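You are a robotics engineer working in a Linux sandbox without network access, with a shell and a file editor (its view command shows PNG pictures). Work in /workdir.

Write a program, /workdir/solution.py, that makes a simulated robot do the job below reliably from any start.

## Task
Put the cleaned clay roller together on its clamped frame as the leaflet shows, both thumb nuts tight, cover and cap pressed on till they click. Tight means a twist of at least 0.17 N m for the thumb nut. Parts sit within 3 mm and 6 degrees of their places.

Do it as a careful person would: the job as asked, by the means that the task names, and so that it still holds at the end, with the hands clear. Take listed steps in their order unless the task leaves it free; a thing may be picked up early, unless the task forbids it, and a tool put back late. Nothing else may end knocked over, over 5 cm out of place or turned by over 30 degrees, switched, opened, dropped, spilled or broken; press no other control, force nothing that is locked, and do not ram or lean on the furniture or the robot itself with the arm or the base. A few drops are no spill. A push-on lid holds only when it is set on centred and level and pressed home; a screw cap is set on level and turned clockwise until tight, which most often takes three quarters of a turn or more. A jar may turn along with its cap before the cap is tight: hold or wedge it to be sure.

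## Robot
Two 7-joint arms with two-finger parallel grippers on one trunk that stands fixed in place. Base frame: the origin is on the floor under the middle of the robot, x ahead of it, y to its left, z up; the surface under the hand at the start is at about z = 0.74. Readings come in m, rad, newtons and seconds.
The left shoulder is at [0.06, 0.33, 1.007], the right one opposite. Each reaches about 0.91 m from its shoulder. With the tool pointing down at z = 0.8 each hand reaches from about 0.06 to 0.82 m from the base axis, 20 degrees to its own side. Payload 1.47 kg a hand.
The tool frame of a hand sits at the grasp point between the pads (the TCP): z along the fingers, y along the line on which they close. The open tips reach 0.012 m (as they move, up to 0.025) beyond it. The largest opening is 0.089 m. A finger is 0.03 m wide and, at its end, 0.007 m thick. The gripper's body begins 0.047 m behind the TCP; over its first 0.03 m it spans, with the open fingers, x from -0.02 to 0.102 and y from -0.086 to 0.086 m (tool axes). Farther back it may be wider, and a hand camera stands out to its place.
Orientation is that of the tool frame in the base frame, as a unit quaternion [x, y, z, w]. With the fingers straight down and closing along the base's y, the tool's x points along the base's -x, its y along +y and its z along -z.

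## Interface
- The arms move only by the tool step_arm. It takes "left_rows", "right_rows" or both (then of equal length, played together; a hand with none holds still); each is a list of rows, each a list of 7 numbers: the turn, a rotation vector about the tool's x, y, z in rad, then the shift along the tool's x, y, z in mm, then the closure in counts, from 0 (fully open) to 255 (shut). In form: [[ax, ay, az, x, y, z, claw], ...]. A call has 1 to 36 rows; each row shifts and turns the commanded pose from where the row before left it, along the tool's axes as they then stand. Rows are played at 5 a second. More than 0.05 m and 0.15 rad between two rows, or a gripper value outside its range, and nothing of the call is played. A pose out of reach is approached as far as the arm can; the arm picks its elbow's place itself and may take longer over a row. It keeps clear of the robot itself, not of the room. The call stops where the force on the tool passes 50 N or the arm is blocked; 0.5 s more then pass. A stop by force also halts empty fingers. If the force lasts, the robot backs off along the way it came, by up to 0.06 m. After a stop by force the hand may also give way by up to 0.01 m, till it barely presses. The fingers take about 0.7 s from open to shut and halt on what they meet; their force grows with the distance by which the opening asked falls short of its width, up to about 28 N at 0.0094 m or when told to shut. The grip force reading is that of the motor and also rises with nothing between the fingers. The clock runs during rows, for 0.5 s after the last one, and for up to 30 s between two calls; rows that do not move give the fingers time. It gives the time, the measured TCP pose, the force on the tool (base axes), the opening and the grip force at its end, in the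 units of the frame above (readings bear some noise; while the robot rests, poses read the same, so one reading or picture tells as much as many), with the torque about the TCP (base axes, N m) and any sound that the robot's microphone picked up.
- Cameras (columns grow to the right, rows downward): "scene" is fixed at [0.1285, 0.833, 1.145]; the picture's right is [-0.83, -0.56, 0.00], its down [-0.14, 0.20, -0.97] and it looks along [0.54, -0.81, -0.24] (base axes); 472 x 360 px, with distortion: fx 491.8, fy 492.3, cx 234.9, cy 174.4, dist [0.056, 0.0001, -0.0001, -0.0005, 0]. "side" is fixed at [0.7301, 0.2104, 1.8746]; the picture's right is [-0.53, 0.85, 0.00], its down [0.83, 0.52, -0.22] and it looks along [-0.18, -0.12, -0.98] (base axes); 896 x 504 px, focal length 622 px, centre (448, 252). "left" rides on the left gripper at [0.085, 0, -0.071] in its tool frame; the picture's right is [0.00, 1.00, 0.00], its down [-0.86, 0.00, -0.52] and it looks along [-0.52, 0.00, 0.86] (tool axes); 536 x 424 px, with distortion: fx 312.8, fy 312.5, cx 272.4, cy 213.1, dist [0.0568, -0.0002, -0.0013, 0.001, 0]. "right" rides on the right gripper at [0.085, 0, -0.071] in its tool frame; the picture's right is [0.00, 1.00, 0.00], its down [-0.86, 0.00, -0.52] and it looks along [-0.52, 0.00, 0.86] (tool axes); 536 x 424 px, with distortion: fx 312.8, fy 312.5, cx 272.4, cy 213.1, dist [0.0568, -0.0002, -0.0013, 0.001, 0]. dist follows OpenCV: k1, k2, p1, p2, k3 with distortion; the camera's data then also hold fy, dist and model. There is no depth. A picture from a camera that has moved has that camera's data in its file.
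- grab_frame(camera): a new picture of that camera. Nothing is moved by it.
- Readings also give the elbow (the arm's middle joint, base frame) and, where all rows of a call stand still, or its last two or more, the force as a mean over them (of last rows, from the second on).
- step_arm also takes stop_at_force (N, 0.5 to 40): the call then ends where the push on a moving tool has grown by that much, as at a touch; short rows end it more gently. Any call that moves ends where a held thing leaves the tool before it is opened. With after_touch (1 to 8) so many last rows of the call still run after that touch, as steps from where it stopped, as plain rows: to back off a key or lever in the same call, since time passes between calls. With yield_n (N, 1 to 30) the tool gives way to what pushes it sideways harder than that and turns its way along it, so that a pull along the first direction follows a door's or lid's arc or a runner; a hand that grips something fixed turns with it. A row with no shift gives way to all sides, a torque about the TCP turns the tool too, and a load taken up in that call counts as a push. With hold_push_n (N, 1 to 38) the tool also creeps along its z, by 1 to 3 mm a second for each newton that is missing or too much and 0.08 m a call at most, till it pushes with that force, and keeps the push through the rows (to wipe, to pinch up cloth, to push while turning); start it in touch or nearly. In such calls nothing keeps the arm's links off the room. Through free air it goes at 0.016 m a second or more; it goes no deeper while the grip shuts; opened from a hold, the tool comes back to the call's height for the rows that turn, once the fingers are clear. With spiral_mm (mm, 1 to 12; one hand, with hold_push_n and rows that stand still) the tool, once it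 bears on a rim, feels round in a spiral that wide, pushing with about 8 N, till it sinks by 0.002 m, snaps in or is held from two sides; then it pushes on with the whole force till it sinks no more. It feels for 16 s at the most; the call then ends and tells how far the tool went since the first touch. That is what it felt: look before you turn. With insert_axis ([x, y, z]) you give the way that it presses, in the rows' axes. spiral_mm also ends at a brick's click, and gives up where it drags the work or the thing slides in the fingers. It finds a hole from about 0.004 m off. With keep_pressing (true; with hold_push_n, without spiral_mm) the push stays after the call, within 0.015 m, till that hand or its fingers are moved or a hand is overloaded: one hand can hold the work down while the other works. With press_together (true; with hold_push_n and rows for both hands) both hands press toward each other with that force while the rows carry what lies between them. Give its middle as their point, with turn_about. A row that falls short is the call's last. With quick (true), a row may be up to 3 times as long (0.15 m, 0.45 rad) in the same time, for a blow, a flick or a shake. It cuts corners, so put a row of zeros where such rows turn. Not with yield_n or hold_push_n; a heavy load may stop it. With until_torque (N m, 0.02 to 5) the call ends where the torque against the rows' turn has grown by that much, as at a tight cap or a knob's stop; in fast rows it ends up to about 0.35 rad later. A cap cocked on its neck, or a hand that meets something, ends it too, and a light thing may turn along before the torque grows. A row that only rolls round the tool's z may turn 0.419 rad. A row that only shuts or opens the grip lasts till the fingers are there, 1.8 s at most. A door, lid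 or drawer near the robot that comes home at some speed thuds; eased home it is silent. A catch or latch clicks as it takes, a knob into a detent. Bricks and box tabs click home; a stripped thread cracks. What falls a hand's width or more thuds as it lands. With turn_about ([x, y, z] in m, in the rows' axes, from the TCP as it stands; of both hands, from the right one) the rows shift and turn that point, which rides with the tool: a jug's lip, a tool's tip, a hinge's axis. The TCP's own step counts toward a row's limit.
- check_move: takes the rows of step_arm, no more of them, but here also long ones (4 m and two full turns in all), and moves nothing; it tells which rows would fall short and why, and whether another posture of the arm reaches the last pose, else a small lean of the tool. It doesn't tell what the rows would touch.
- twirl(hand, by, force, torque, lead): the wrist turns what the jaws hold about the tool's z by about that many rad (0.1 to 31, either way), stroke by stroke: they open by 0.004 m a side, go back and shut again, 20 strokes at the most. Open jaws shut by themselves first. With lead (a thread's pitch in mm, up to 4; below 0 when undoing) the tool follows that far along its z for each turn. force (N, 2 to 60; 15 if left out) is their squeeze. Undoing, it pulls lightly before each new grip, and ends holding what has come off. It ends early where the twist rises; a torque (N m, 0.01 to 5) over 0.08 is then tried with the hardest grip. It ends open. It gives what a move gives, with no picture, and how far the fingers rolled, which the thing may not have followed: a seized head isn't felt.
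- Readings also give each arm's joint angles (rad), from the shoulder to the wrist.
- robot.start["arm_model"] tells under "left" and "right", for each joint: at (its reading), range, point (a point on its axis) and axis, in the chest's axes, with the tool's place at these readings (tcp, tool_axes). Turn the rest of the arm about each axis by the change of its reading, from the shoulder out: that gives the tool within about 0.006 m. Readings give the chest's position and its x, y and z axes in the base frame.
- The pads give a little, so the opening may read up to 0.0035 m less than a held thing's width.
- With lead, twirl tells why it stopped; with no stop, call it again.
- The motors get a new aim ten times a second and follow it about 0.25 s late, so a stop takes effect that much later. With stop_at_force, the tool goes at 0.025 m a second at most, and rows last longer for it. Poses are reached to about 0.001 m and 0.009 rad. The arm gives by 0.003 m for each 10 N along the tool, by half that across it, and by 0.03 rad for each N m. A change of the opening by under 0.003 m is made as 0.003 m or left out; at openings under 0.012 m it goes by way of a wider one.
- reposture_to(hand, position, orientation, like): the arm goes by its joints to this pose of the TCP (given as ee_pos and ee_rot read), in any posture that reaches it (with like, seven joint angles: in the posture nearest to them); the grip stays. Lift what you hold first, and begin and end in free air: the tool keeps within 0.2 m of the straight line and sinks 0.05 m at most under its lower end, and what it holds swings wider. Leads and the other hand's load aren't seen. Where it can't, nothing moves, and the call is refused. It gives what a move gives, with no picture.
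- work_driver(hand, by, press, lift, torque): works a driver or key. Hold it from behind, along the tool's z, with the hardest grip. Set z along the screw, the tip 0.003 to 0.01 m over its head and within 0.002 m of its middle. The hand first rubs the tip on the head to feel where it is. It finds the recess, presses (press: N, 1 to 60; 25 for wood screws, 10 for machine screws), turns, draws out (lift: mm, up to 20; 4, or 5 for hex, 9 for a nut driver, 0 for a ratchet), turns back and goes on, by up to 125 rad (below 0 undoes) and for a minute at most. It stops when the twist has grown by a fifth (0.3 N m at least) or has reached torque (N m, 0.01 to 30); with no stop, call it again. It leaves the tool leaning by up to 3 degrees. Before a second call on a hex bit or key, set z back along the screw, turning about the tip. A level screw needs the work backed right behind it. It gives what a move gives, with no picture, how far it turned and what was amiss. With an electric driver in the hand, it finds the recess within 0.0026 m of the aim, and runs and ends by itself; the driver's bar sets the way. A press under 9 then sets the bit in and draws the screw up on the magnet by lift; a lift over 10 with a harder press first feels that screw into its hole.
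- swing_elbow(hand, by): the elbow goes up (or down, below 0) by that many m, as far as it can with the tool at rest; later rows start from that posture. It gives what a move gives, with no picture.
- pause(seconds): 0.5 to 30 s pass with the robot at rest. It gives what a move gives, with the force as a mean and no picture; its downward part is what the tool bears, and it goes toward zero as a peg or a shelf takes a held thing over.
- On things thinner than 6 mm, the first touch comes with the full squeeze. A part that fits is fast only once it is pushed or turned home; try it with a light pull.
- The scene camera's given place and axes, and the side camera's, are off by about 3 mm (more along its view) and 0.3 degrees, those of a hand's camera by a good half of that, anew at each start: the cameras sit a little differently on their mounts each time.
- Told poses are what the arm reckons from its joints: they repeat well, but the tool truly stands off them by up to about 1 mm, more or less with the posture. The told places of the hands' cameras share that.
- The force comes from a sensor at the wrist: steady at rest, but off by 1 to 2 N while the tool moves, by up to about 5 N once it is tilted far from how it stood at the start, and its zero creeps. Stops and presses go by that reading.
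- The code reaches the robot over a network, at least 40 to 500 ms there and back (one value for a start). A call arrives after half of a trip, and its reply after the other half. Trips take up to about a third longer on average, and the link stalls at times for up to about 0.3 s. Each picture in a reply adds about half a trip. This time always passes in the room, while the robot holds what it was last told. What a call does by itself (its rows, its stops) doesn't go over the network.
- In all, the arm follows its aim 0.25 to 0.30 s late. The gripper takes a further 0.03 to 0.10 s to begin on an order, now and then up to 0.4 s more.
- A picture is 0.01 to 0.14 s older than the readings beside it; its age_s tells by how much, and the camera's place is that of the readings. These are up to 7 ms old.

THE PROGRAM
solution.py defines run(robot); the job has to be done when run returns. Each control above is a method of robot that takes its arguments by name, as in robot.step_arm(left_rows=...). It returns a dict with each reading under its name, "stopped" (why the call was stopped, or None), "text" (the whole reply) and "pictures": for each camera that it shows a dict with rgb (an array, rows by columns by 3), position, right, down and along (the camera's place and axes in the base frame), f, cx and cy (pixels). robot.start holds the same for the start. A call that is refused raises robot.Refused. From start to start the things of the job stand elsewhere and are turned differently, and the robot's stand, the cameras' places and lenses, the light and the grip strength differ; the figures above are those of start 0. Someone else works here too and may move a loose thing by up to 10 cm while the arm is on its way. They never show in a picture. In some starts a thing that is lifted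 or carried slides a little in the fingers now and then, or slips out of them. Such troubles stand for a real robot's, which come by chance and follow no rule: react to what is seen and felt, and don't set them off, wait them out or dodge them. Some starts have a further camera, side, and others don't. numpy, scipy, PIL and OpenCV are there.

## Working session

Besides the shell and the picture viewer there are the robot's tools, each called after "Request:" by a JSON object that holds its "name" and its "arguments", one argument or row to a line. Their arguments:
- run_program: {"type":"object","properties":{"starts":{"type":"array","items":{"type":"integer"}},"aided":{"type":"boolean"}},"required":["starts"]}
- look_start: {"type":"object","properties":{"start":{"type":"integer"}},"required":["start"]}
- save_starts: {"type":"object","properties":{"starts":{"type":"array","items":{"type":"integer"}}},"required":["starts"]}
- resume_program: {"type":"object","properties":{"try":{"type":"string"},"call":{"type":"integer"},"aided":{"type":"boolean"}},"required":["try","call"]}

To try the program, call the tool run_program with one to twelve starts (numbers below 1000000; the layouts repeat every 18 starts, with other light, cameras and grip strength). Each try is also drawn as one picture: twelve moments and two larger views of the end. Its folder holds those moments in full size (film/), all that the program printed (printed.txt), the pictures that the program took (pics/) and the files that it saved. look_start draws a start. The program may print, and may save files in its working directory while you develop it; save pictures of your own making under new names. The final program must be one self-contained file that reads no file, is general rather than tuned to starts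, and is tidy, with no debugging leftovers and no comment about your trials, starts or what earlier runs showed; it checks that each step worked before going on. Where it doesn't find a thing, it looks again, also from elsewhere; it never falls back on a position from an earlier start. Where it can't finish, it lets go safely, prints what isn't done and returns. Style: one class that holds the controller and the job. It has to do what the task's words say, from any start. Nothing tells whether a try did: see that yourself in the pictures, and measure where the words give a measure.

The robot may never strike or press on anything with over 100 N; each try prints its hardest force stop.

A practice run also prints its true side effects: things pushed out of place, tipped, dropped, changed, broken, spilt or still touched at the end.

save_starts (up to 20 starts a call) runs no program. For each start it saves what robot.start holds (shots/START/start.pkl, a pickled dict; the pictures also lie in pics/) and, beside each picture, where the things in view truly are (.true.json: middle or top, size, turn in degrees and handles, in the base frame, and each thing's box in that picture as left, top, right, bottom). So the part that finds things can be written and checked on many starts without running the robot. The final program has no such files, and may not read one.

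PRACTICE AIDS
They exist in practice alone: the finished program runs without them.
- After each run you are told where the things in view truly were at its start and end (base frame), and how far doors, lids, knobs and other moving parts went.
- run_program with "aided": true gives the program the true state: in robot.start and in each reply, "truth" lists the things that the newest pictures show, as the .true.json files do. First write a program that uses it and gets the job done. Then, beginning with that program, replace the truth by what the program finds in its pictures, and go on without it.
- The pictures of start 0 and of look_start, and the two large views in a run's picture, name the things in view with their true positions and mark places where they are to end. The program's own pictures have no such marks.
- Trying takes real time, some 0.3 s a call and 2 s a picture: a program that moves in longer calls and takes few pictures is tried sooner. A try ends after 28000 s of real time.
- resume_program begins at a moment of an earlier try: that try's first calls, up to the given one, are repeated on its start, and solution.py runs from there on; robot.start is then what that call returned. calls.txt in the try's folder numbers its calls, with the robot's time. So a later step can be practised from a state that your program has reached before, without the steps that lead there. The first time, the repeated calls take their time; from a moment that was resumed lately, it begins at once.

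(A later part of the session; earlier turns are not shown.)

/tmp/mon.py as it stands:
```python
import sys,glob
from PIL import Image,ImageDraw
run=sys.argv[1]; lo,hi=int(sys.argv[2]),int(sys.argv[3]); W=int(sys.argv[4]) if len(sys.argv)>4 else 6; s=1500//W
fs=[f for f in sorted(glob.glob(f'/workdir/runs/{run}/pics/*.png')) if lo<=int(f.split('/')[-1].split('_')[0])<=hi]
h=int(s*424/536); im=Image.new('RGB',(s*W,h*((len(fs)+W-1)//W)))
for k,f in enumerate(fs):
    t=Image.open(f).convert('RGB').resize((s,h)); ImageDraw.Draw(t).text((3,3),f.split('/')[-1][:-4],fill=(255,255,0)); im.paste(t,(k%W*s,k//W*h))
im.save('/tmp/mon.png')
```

Request:
{"name": "run_program", "arguments": {
  "starts": [418,419,420,421,422,423,424,425,426]
}}

```text
start 418: the program ran to its end; ended at 1268 s after 432 calls; force stops 0; side effects: none; picture: runs/026_start418/film.png
truly, at the start (base frame, m): roller bush middle [0.515, -0.002, 0.748], turned 115.0 degrees; long roller middle [0.663, 0.325, 0.83], turned -72.0 degrees; roller gear middle [0.438, -0.089, 0.748], turned -129.0 degrees; roller bush middle [0.689, 0.166, 0.748], turned -69.0 degrees; short roller middle [0.643, 0.389, 0.818], turned -72.0 degrees; roller gear middle [0.558, -0.162, 0.748], turned 87.0 degrees; spacer tube middle [0.622, 0.453, 0.815], turned -72.0 degrees; spacer tube middle [0.527, 0.423, 0.815], turned -72.0 degrees; roller side plate middle [0.696, -0.193, 0.758], turned -76.0 degrees; roller hand crank middle [0.517, -0.253, 0.761], turned -47.0 degrees; thumb nut middle [0.437, -0.15, 0.748], turned 95.0 degrees; thumb nut middle [0.509, 0.186, 0.748], turned -120.0 degrees; gear cover middle [0.422, 0.042, 0.75], turned -130.0 degrees; shaft cap middle [0.432,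 0.134, 0.748], turned 120.0 degrees
truly, at the end (base frame, m): roller bush middle [0.608, -0.008, 0.769], turned 177.0 degrees; long roller middle [0.583, -0.007, 0.847], turned -90.0 degrees; roller gear middle [0.608, -0.007, 0.899], turned -165.0 degrees; roller bush middle [0.583, -0.007, 0.77], turned 68.0 degrees; short roller middle [0.608, -0.008, 0.835], turned -75.0 degrees; roller gear middle [0.584, -0.007, 0.899], turned 180.0 degrees; spacer tube middle [0.582, 0.102, 0.824], turned -60.0 degrees; spacer tube middle [0.608, 0.048, 0.824], turned 15.0 degrees; roller side plate middle [0.596, 0.044, 0.885], turned -90.0 degrees; roller hand crank middle [0.584, -0.034, 0.933], turned -91.0 degrees; thumb nut middle [0.582, 0.102, 0.899], turned -128.0 degrees; thumb nut middle [0.608, 0.048, 0.899], turned -99.0 degrees; gear cover middle [0.596, -0.007, 0.901], turned -90.0 degrees; shaft cap middle [0.584, -0.007, 0.93], turned -46.0 degrees; wrapped clay bar middle [0.485, -0.66, 0.749], turned -82.0 degrees; candle packet middle [0.595, -0.66, 0.749], turned -100.0 degrees
The bush needs another try: it does not seem to be home.
The clay roller is put together.

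start 419: the program ran to its end; ended at 1410 s after 514 calls; force stops 0; side effects: none; picture: runs/026_start419/film.png
truly, at the start (base frame, m): roller bush middle [0.662, 0.094, 0.748], turned -39.0 degrees; long roller middle [0.497, 0.2, 0.83], turned -96.0 degrees; roller gear middle [0.349, -0.318, 0.748], turned -117.0 degrees; roller bush middle [0.404, -0.048, 0.748], turned 64.0 degrees; short roller middle [0.504, 0.266, 0.818], turned -96.0 degrees; roller gear middle [0.367, -0.174, 0.748], turned -140.0 degrees; spacer tube middle [0.512, 0.333, 0.815], turned -96.0 degrees; spacer tube middle [0.412, 0.344, 0.815], turned -96.0 degrees; roller side plate middle [0.612, -0.251, 0.757], turned 40.0 degrees; roller hand crank middle [0.421, -0.315, 0.761], turned -94.0 degrees; thumb nut middle [0.375, -0.105, 0.748], turned 94.0 degrees; thumb nut middle [0.395, 0.12, 0.748], turned 164.0 degrees; gear cover middle [0.636, -0.045, 0.75], turned 18.0 degrees; shaft cap middle [0.664, -0.111, 0.748], turned 150.0 degrees; roller parts board middle [0.454, 0.269, 0.76], turned -96.0 degrees
truly, at the end (base frame, m): roller bush middle [0.533, -0.057, 0.77], turned -176.0 degrees; long roller middle [0.533, -0.057, 0.847], turned -90.0 degrees; roller gear middle [0.558, -0.057, 0.899], turned -74.0 degrees; roller bush middle [0.557, -0.057, 0.769], turned -80.0 degrees; short roller middle [0.557, -0.057, 0.835], turned 18.0 degrees; roller gear middle [0.533, -0.057, 0.899], turned -90.0 degrees; spacer tube middle [0.558, -0.003, 0.824], turned -90.0 degrees; spacer tube middle [0.532, 0.051, 0.824], turned 15.0 degrees; roller side plate middle [0.545, -0.006, 0.885], turned -90.0 degrees; roller hand crank middle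 [0.532, -0.084, 0.933], turned -91.0 degrees; thumb nut middle [0.532, 0.052, 0.899], turned 51.0 degrees; thumb nut middle [0.558, -0.002, 0.899], turned 2.0 degrees; gear cover middle [0.545, -0.057, 0.901], turned -90.0 degrees; shaft cap middle [0.533, -0.057, 0.93], turned 60.0 degrees; wrapped clay bar middle [0.435, -0.71, 0.749], turned -82.0 degrees; candle packet middle [0.545, -0.71, 0.749], turned -100.0 degrees
The bush needs another try: it has slipped out.
The side plate needs another try: it has slipped out.
The gear needs another try: it lies otherwise than planned.
The cover needs another try: it is not where it was seen.
The clay roller is put together.

start 420: the program ran to its end; ended at 1127 s after 431 calls; force stops 0; side effects: none; picture: runs/026_start420/film.png
truly, at the start (base frame, m): roller bush middle [0.367, 0.234, 0.748], turned 164.0 degrees; long roller middle [0.556, 0.195, 0.83], turned -81.0 degrees; roller gear middle [0.297, 0.043, 0.748], turned 58.0 degrees; roller bush middle [0.574, 0.002, 0.748], turned -109.0 degrees; short roller middle [0.545, 0.261, 0.818], turned -81.0 degrees; roller gear middle [0.305, -0.14, 0.748], turned 59.0 degrees; spacer tube middle [0.534, 0.327, 0.815], turned -81.0 degrees; spacer tube middle [0.435, 0.311, 0.815], turned -81.0 degrees; roller side plate middle [0.678, -0.376, 0.746], turned -144.0 degrees; roller hand crank middle [0.447, -0.252, 0.761], turned -105.0 degrees; thumb nut middle [0.378, -0.395, 0.748], turned 1.0 degrees; thumb nut middle [0.382, -0.074, 0.748], turned 136.0 degrees; gear cover middle [0.599, -0.206, 0.75], turned -6.0 degrees; shaft cap middle [0.511, 0.102, 0.748], turned 117.0 degrees; roller parts board middle [0.496, 0.25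, 0.76], turned -81.0 degrees; cheek rest middle [0.56, -0.335, 0.746], turned -90.0 degrees
truly, at the end (base frame, m): roller bush middle [0.483, -0.107, 0.769], turned 30.0 degrees; long roller middle [0.483, -0.107, 0.847], turned 177.0 degrees; roller gear middle [0.507, -0.107, 0.899], turned 16.0 degrees; roller bush middle [0.507, -0.107, 0.769], turned -50.0 degrees; short roller middle [0.507, -0.107, 0.835], turned 17.0 degrees; roller gear middle [0.483, -0.107, 0.899], turned 177.0 degrees; spacer tube middle [0.482, 0.002, 0.824], turned -64.0 degrees; spacer tube middle [0.508, -0.052, 0.824], turned 159.0 degrees; roller side plate middle [0.495, -0.056, 0.885], turned -90.0 degrees; roller hand crank middle [0.481, -0.133, 0.933], turned -93.0 degrees; thumb nut middle [0.482, 0.002, 0.899], turned 20.0 degrees; thumb nut middle [0.508, -0.052, 0.899], turned 51.0 degrees; gear cover middle [0.495, -0.107, 0.901], turned -90.0 degrees; shaft cap middle [0.483, -0.107, 0.93], turned 176.0 degrees; wrapped clay bar middle [0.385, -0.76, 0.749], turned -82.0 degrees; candle packet middle [0.495, -0.76, 0.749], turned -100.0 degrees
The spacer tube needs another try: it has slipped out.
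The clay roller is put together.

start 421: the program ran to its end; ended at 1137 s after 443 calls; force stops 0; side effects: none; picture: runs/026_start421/film.png
truly, at the start (base frame, m): roller bush middle [0.557, 0.101, 0.748], turned 157.0 degrees; long roller middle [0.508, 0.167, 0.83], turned -65.0 degrees; roller gear middle [0.419, -0.353, 0.748], turned -41.0 degrees; roller bush middle [0.28, 0.129, 0.748], turned 1.0 degrees; short roller middle [0.48, 0.228, 0.818], turned -65.0 degrees; roller gear middle [0.541, -0.47, 0.748], turned 64.0 degrees; spacer tube middle [0.452, 0.289, 0.815], turned -65.0 degrees; spacer tube middle [0.361, 0.247, 0.815], turned -65.0 degrees; roller side plate middle [0.516, -0.228, 0.746], turned -177.0 degrees; roller hand crank middle [0.627, -0.016, 0.761], turned -73.0 degrees; thumb nut middle [0.379, 0.026, 0.748], turned -177.0 degrees; thumb nut middle [0.47, -0.313, 0.748], turned -9.0 degrees; gear cover middle [0.401, -0.432, 0.75], turned -88.0 degrees; shaft cap middle [0.335, -0.026, 0.748], turned 155.0 degrees; roller parts board middle [0.435, 0.205, 0.76], turned -65.0 degrees; cheek rest middle [0.56, -0.335, 0.746], turned -90.0 degrees
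truly, at the end (base frame, m): roller bush middle [0.507, -0.107, 0.769], turned -60.0 degrees; long roller middle [0.482, -0.107, 0.847], turned 0.0 degrees; roller gear middle [0.483, -0.107, 0.899], turned -91.0 degrees; roller bush middle [0.482, -0.107, 0.77], turned -90.0 degrees; short roller middle [0.507, -0.107, 0.835], turned 15.0 degrees; roller gear middle [0.507, -0.107, 0.899], turned 15.0 degrees; spacer tube middle [0.482, 0.002, 0.824], turned -120.0 degrees; spacer tube middle [0.508, -0.052, 0.824], turned -60.0 degrees; roller side plate middle [0.495, -0.056, 0.885], turned -90.0 degrees; roller hand crank middle [0.483, -0.134, 0.933], turned -89.0 degrees; thumb nut middle [0.508, -0.052, 0.899], turned -6.0 degrees; thumb nut middle [0.482, 0.002, 0.899], turned 178.0 degrees; gear cover middle [0.495, -0.107, 0.901], turned -90.0 degrees; shaft cap middle [0.483, -0.108, 0.93], turned -159.0 degrees; wrapped clay bar middle [0.385, -0.76, 0.749], turned -82.0 degrees; candle packet middle [0.495, -0.76, 0.749], turned -100.0 degrees
The bush needs another try: it is not where it was seen.
The clay roller is put together.

start 422: the program ran to its end; ended at 1100 s after 435 calls; force stops 0; side effects: none; picture: runs/026_start422/film.png
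truly, at the start (base frame, m): roller bush middle [0.686, 0.268, 0.748], turned -144.0 degrees; long roller middle [0.537, 0.311, 0.83], turned -84.0 degrees; roller gear middle [0.488, -0.062, 0.748], turned -9.0 degrees; roller bush middle [0.509, 0.118, 0.748], turned 141.0 degrees; short roller middle [0.53, 0.377, 0.818], turned -84.0 degrees; roller gear middle [0.41, -0.12, 0.748], turned -38.0 degrees; spacer tube middle [0.523, 0.444, 0.815], turned -84.0 degrees; spacer tube middle [0.423, 0.433, 0.815], turned -84.0 degrees; roller side plate middle [0.77, -0.234, 0.752], turned 174.0 degrees; roller hand crank middle [0.552, -0.189, 0.761], turned 61.0 degrees; thumb nut middle [0.674, 0.154, 0.748], turned -2.0 degrees; thumb nut middle [0.73, 0.081, 0.748], turned -180.0 degrees; gear cover middle [0.416, 0.099, 0.75], turned 9.0 degrees; shaft cap middle [0.74, 0.179, 0.748], turned -38.0 degrees; roller parts board middle [0.481, 0.369, 0.76], turned -84.0 degrees
truly, at the end (base frame, m): roller bush middle [0.583, 0.043, 0.77], turned 156.0 degrees; long roller middle [0.583, 0.043, 0.847], turned 90.0 degrees; roller gear middle [0.583, 0.043, 0.899], turned 0.0 degrees; roller bush middle [0.608, 0.043, 0.769], turned 21.0 degrees; short roller middle [0.608, 0.044, 0.835], turned -75.0 degrees; spacer tube middle [0.609, 0.098, 0.824], turned -61.0 degrees; spacer tube middle [0.582, 0.152, 0.824], turned -134.0 degrees; roller side plate middle [0.595, 0.094, 0.885], turned -90.0 degrees; roller hand crank middle [0.583, 0.016, 0.933], turned -90.0 degrees; thumb nut middle [0.608, 0.098, 0.899], turned 64.0 degrees; thumb nut middle [0.582, 0.152, 0.899], turned -11.0 degrees; gear cover middle [0.596, 0.043, 0.901], turned -90.0 degrees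; shaft cap middle [0.583, 0.043, 0.93], turned 113.0 degrees; wrapped clay bar middle [0.485, -0.61, 0.749], turned -82.0 degrees; pink mailer left inner wall middle [0.5, -0.722, 0.741], turned to 0.0 degrees (shut 90.0, open 0.0); candle packet middle [0.595, -0.61, 0.749], turned -100.0 degrees
truly, parts that move: pink mailer left inner wall turns from 90 (shut) to 0 (open) degrees: 0 at the start, 0 to 0 on the way, 0 at the end
The clay roller is put together.

start 423: the program ran to its end; ended at 1305 s after 486 calls; force stops 0; side effects: none; picture: runs/026_start423/film.png
truly, at the start (base frame, m): roller bush middle [0.618, 0.149, 0.748], turned -142.0 degrees; long roller middle [0.461, 0.291, 0.83], turned -66.0 degrees; roller gear middle [0.338, 0.025, 0.748], turned -166.0 degrees; roller bush middle [0.485, 0.177, 0.748], turned 119.0 degrees; short roller middle [0.434, 0.352, 0.818], turned -66.0 degrees; roller gear middle [0.43, -0.121, 0.748], turned 28.0 degrees; spacer tube middle [0.407, 0.413, 0.815], turned -66.0 degrees; spacer tube middle [0.315, 0.373, 0.815], turned -66.0 degrees; roller side plate middle [0.686, -0.285, 0.746], turned 176.0 degrees; roller hand crank middle [0.325, -0.206, 0.761], turned 104.0 degrees; thumb nut middle [0.421, -0.203, 0.748], turned -118.0 degrees; thumb nut middle [0.401, 0.057, 0.748], turned 109.0 degrees; gear cover middle [0.608, 0.033, 0.75], turned 59.0 degrees; shaft cap middle [0.574, 0.235, 0.748], turned 83.0 degrees; roller parts board middle [0.389, 0.33, 0.76], turned -66.0 degrees; cheek rest middle [0.56, -0.235, 0.746], turned -90.0 degrees
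truly, at the end (base frame, m): roller bush middle [0.482, -0.007, 0.77], turned -172.0 degrees; long roller middle [0.482, -0.007, 0.847], turned 180.0 degrees; roller gear middle [0.508, -0.008, 0.899], turned -75.0 degrees; roller bush middle [0.508, -0.008, 0.769], turned -57.0 degrees; short roller middle [0.508, -0.008, 0.835], turned -76.0 degrees; roller gear middle [0.483, -0.007, 0.899], turned 180.0 degrees; spacer tube middle [0.482, 0.101, 0.824], turned -76.0 degrees; spacer tube middle [0.508, 0.048, 0.824], turned -180.0 degrees; roller side plate middle [0.495, 0.044, 0.885], turned -90.0 degrees; roller hand crank middle [0.483, -0.034, 0.933], turned -90.0 degrees; thumb nut middle [0.482, 0.102, 0.899], turned 93.0 degrees; thumb nut middle [0.508, 0.048, 0.899], turned -4.0 degrees; gear cover middle [0.495, -0.007, 0.901], turned -90.0 degrees; shaft cap middle [0.483, -0.007, 0.93], turned -143.0 degrees; wrapped clay bar middle [0.385, -0.66, 0.749], turned -82.0 degrees; candle packet middle [0.495, -0.66, 0.749], turned -100.0 degrees
The clay roller is put together.

start 424: the program ran to its end; ended at 1319 s after 474 calls; force stops 0; side effects: none; picture: runs/026_start424/film.png
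truly, at the start (base frame, m): roller bush middle [0.432, 0.167, 0.748], turned -138.0 degrees; long roller middle [0.696, 0.217, 0.83], turned -94.0 degrees; roller gear middle [0.569, -0.197, 0.748], turned 43.0 degrees; roller bush middle [0.745, 0.445, 0.748], turned -110.0 degrees; short roller middle [0.701, 0.284, 0.818], turned -94.0 degrees; roller gear middle [0.489, -0.122, 0.748], turned -43.0 degrees; spacer tube middle [0.707, 0.351, 0.815], turned -94.0 degrees; spacer tube middle [0.607, 0.358, 0.815], turned -94.0 degrees; roller side plate middle [0.716, -0.19, 0.755], turned 89.0 degrees; roller hand crank middle [0.537, -0.294, 0.761], turned -116.0 degrees; thumb nut middle [0.47, 0.405, 0.748], turned 46.0 degrees; thumb nut middle [0.774, 0.143, 0.748], turned 87.0 degrees; gear cover middle [0.521, -0.049, 0.75], turned 21.0 degrees; shaft cap middle [0.727, 0.028, 0.748], turned -59.0 degrees; cheek rest middle [0.715, -0.27, 0.746], turned -96.0 degrees
truly, at the end (base frame, m): roller bush middle [0.658, -0.007, 0.769], turned -120.0 degrees; long roller middle [0.633, -0.007, 0.847], turned 87.0 degrees; roller gear middle [0.658, -0.007, 0.899], turned 104.0 degrees; roller bush middle [0.632, -0.007, 0.77], turned -52.0 degrees; short roller middle [0.658, -0.007, 0.835], turned -75.0 degrees; roller gear middle [0.633, -0.007, 0.899], turned -92.0 degrees; spacer tube middle [0.658, 0.048, 0.824], turned 165.0 degrees; spacer tube middle [0.632, 0.102, 0.824], turned -135.0 degrees; roller side plate middle [0.645, 0.044, 0.885], turned -90.0 degrees; roller hand crank middle [0.632, -0.033, 0.933], turned -92.0 degrees; thumb nut middle [0.632, 0.102, 0.899], turned 81.0 degrees; thumb nut middle [0.658, 0.048, 0.899], turned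 -177.0 degrees; gear cover middle [0.645, -0.007, 0.901], turned -90.0 degrees; shaft cap middle [0.633, -0.007, 0.93], turned -75.0 degrees; wrapped clay bar middle [0.535, -0.66, 0.749], turned -82.0 degrees; pink mailer left inner wall middle [0.55, -0.772, 0.741], turned to 0.0 degrees (shut 90.0, open 0.0)
truly, parts that move: pink mailer left inner wall turns from 90 (shut) to 0 (open) degrees: 0 at the start, 0 to 0 on the way, 0 at the end
The bush needs another try: it does not seem to be home.
The clay roller is put together.

start 425: the program ran to its end; ended at 1016 s after 385 calls; force stops 0; side effects: none; picture: runs/026_start425/film.png
truly, at the start (base frame, m): roller bush middle [0.788, 0.182, 0.748], turned -177.0 degrees; long roller middle [0.665, 0.358, 0.83], turned -90.0 degrees; roller gear middle [0.48, -0.142, 0.748], turned -172.0 degrees; roller bush middle [0.716, 0.365, 0.748], turned 13.0 degrees; short roller middle [0.665, 0.425, 0.818], turned -90.0 degrees; roller gear middle [0.708, -0.009, 0.748], turned -82.0 degrees; spacer tube middle [0.665, 0.492, 0.815], turned -90.0 degrees; spacer tube middle [0.565, 0.492, 0.815], turned -90.0 degrees; roller side plate middle [0.698, -0.155, 0.758], turned 123.0 degrees; roller hand crank middle [0.551, -0.137, 0.761], turned -51.0 degrees; thumb nut middle [0.44, 0.323, 0.748], turned -19.0 degrees; thumb nut middle [0.51, 0.106, 0.748], turned 80.0 degrees; gear cover middle [0.449, 0.048, 0.75], turned 16.0 degrees; shaft cap middle [0.738, 0.228, 0.748], turned -165.0 degrees
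truly, at the end (base frame, m): roller bush middle [0.658, 0.092, 0.769], turned -120.0 degrees; long roller middle [0.633, 0.093, 0.847], turned 90.0 degrees; roller gear middle [0.658, 0.092, 0.899], turned -165.0 degrees; roller bush middle [0.633, 0.093, 0.769], turned -150.0 degrees; short roller middle [0.658, 0.092, 0.835], turned -165.0 degrees; roller gear middle [0.633, 0.093, 0.899], turned -90.0 degrees; spacer tube middle [0.658, 0.148, 0.824], turned -75.0 degrees; spacer tube middle [0.632, 0.202, 0.824], turned -150.0 degrees; roller side plate middle [0.646, 0.144, 0.885], turned -90.0 degrees; roller hand crank middle [0.633, 0.066, 0.933], turned -90.0 degrees; thumb nut middle [0.632, 0.202, 0.899], turned 29.0 degrees; thumb nut middle [0.658, 0.148, 0.899], turned -64.0 degrees; gear cover middle [0.646, 0.093, 0.901], turned -90.0 degrees; shaft cap middle [0.633, 0.093, 0.93], turned 104.0 degrees; wrapped clay bar middle [0.535, -0.56, 0.749], turned -82.0 degrees; pink mailer left front ear middle [0.465, -0.745, 0.741], turned to -0.0 degrees (shut 90.0, open 0.0)
truly, parts that move: pink mailer left inner wall turns from 90 (shut) to 0 (open) degrees: 0 at the start, 0 to 0 on the way, 0 at the end; pink mailer left front ear turns from 90 (shut) to 0 (open) degrees: -0 at the start, -0 to -0 on the way, -0 at the end
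The clay roller is put together.

start 426: the program ran to its end; ended at 1101 s after 415 calls; force stops 0; side effects: none; picture: runs/026_start426/film.png
truly, at the start (base frame, m): roller bush middle [0.381, 0.035, 0.748], turned -16.0 degrees; long roller middle [0.49, 0.158, 0.83], turned -83.0 degrees; roller gear middle [0.29, 0.132, 0.748], turned -62.0 degrees; roller bush middle [0.562, 0.279, 0.748], turned 88.0 degrees; short roller middle [0.482, 0.225, 0.818], turned -83.0 degrees; roller gear middle [0.471, -0.203, 0.748], turned -168.0 degrees; spacer tube middle [0.474, 0.291, 0.815], turned -83.0 degrees; spacer tube middle [0.374, 0.279, 0.815], turned -83.0 degrees; roller side plate middle [0.381, -0.124, 0.746], turned 96.0 degrees; roller hand crank middle [0.612, -0.061, 0.761], turned -121.0 degrees; thumb nut middle [0.42, 0.075, 0.748], turned -70.0 degrees; thumb nut middle [0.568, -0.191, 0.748], turned 90.0 degrees; gear cover middle [0.315, -0.256, 0.75], turned 26.0 degrees; shaft cap middle [0.314, 0.043, 0.748], turned -166.0 degrees; roller parts board middle [0.433, 0.216, 0.76], turned -83.0 degrees; cheek rest middle [0.56, -0.335, 0.746], turned -90.0 degrees
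truly, at the end (base frame, m): roller bush middle [0.507, -0.107, 0.769], turned -167.0 degrees; long roller middle [0.483, -0.108, 0.847], turned -180.0 degrees; roller gear middle [0.507, -0.107, 0.899], turned 14.0 degrees; roller bush middle [0.482, -0.108, 0.77], turned -91.0 degrees; short roller middle [0.507, -0.107, 0.835], turned 104.0 degrees; roller gear middle [0.483, -0.107, 0.899], turned -90.0 degrees; spacer tube middle [0.508, -0.053, 0.824], turned 44.0 degrees; spacer tube middle [0.482, 0.002, 0.824], turned 165.0 degrees; roller side plate middle [0.495, -0.056, 0.885], turned -90.0 degrees; roller hand crank middle [0.483, -0.134, 0.933], turned -90.0 degrees; thumb nut middle [0.482, 0.002, 0.899], turned -143.0 degrees; thumb nut middle [0.508, -0.052, 0.899], turned -144.0 degrees; gear cover middle [0.495, -0.107, 0.901], turned -90.0 degrees; shaft cap middle [0.483, -0.107, 0.93], turned 165.0 degrees; wrapped clay bar middle [0.385, -0.76, 0.749], turned -82.0 degrees; candle packet middle [0.495, -0.76, 0.749], turned -100.0 degrees
The clay roller is put together.
```

```bash
cd /workdir; ls runs/026_start422/pics/*.png | xargs -n1 basename | tr '\n' ' '; echo; python3 /tmp/mon.py 026_start422 375 490 6; cp /tmp/mon.png /tmp/m422.png; ls runs/026_start418/pics/*.png | xargs -n1 basename | head -40 | tr '\n' ' '; python3 /tmp/mon.py 026_start418 30 110 6; cp /tmp/mon.png /tmp/m418.png;  python3 /tmp/mon.py 026_start424 30 130 6; cp /tmp/mon.png /tmp/m424.png
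```

```text
000_left.png 000_right.png 000_scene.png 000_side.png 018_left.png 021_left.png 025_left.png 028_left.png 032_left.png 039_right.png 042_right.png 046_right.png 049_right.png 053_right.png 059_right.png 061_right.png 069_right.png 075_right.png 082_right.png 091_left.png 093_left.png 098_left.png 102_left.png 113_left.png 119_left.png 121_left.png 128_left.png 134_left.png 139_left.png 144_left.png 146_left.png 152_left.png 156_left.png 164_left.png 168_left.png 171_left.png 175_left.png 179_left.png 186_left.png 190_left.png 192_left.png 204_left.png 209_left.png 217_left.png 224_right.png 226_right.png 232_right.png 236_right.png 242_right.png 249_left.png 251_left.png 263_left.png 268_left.png 280_left.png 282_left.png 288_left.png 294_left.png 308_left.png 312_left.png 314_left.png 322_left.png 327_left.png 341_left.png 345_left.png 347_left.png 353_left.png 357_left.png 367_left.png 371_left.png 373_left.png 378_left.png 383_left.png 390_left.png 394_left.png 396_left.png 407_left.png 411_left.png 423_left.png 429_right.png 431_right.png 439_right.png 445_right.png 453_right.png 459_left.png 461_left.png 465_left.png 470_left.png 480_left.png 
000_left.png 000_right.png 000_scene.png 000_side.png 018_left.png 021_left.png 025_left.png 029_left.png 032_left.png 040_right.png 043_right.png 047_right.png 051_right.png 054_right.png 063_left.png 065_left.png 078_left.png 083_left.png 091_left.png 098_right.png 103_right.png 107_right.png 116_left.png 118_left.png 125_left.png 131_left.png 141_left.png 145_left.png 147_left.png 153_left.png 158_left.png 166_left.png 171_left.png 173_left.png 184_left.png 188_left.png 195_left.png 200_left.png 202_left.png 207_left.png xargs: basename: terminated by signal 13
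```

View /tmp/m422.png

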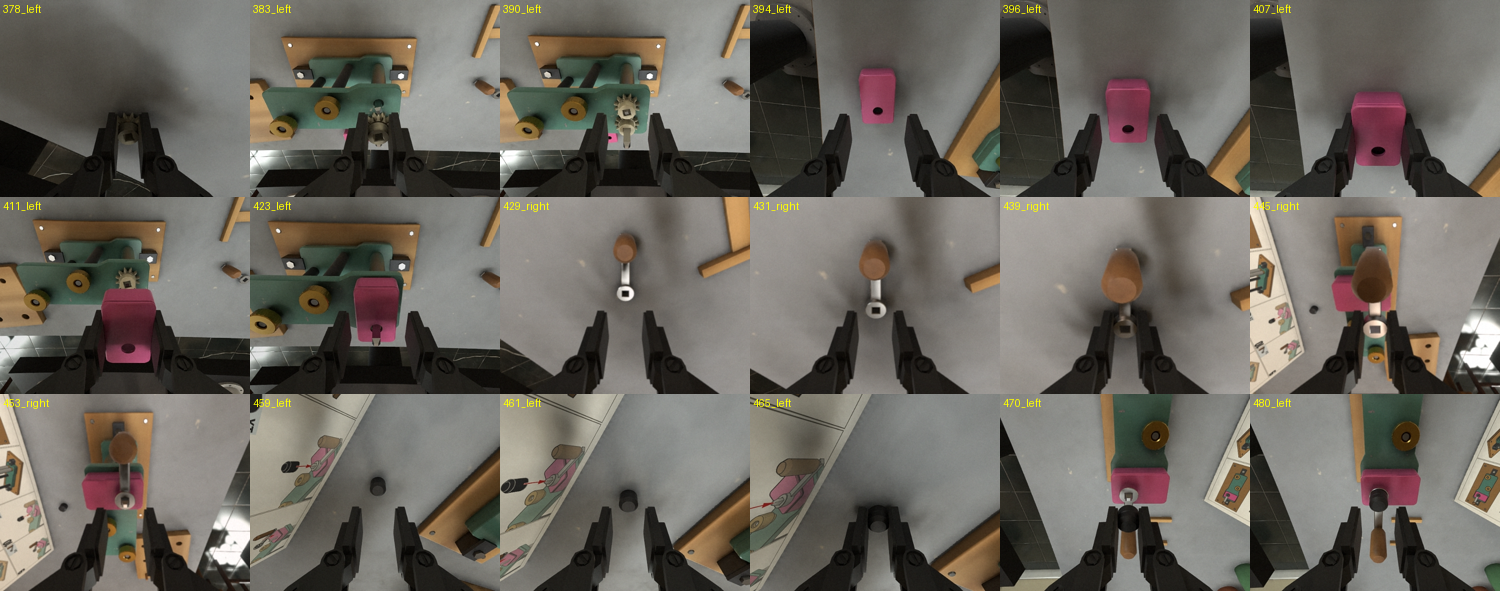

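View /tmp/m418.png

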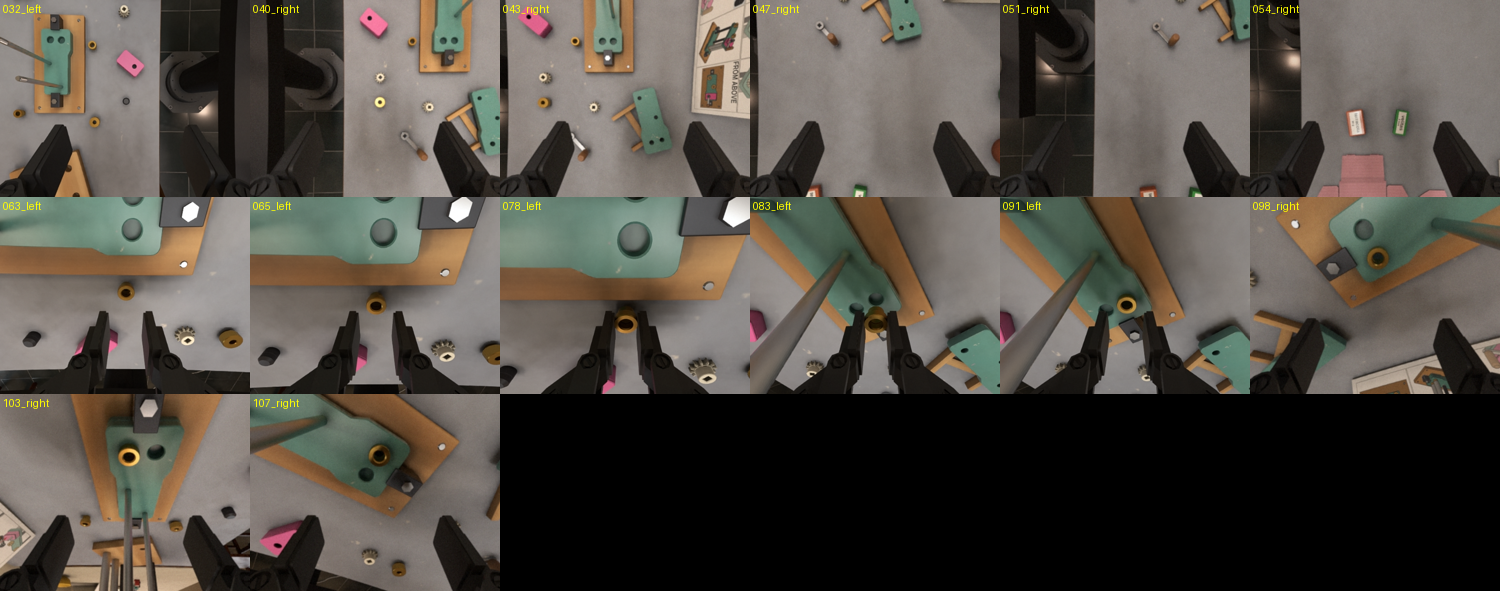

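View /tmp/m424.png

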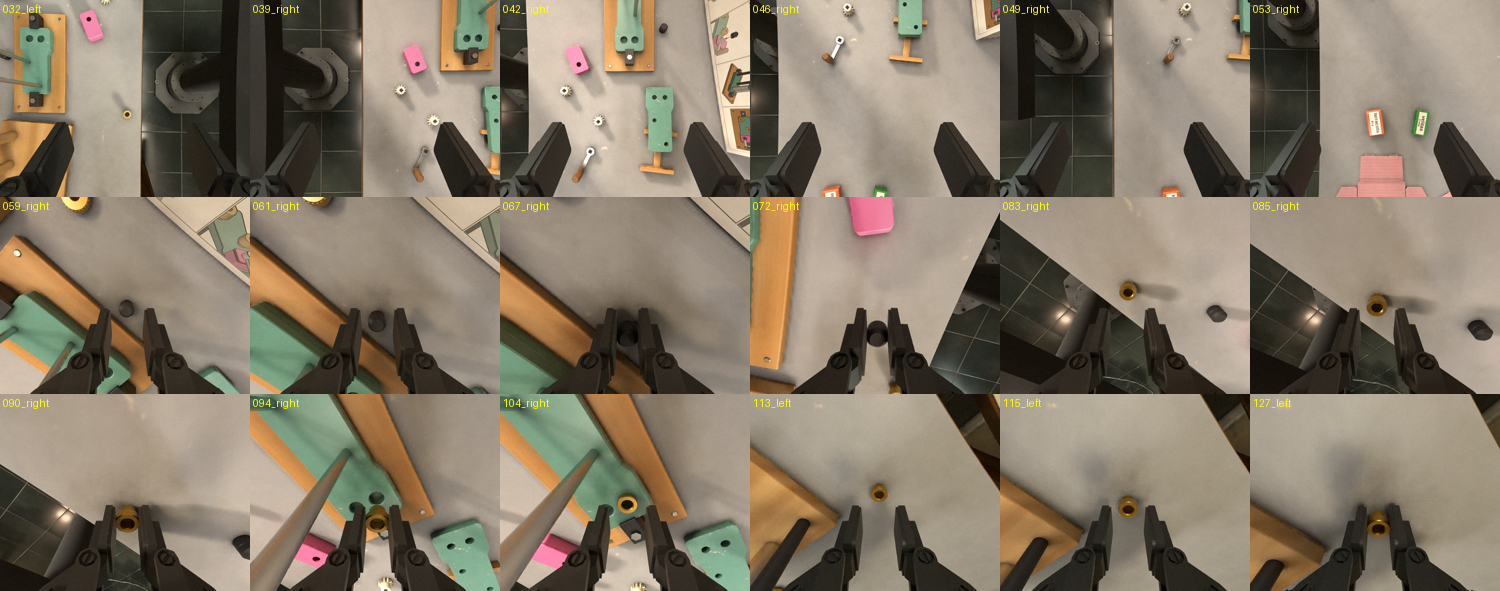

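```bash
cd /workdir; python3 /tmp/mon.py 026_start424 126 185 6; grep -c . runs/026_start424/calls.txt
```

```text
474
```

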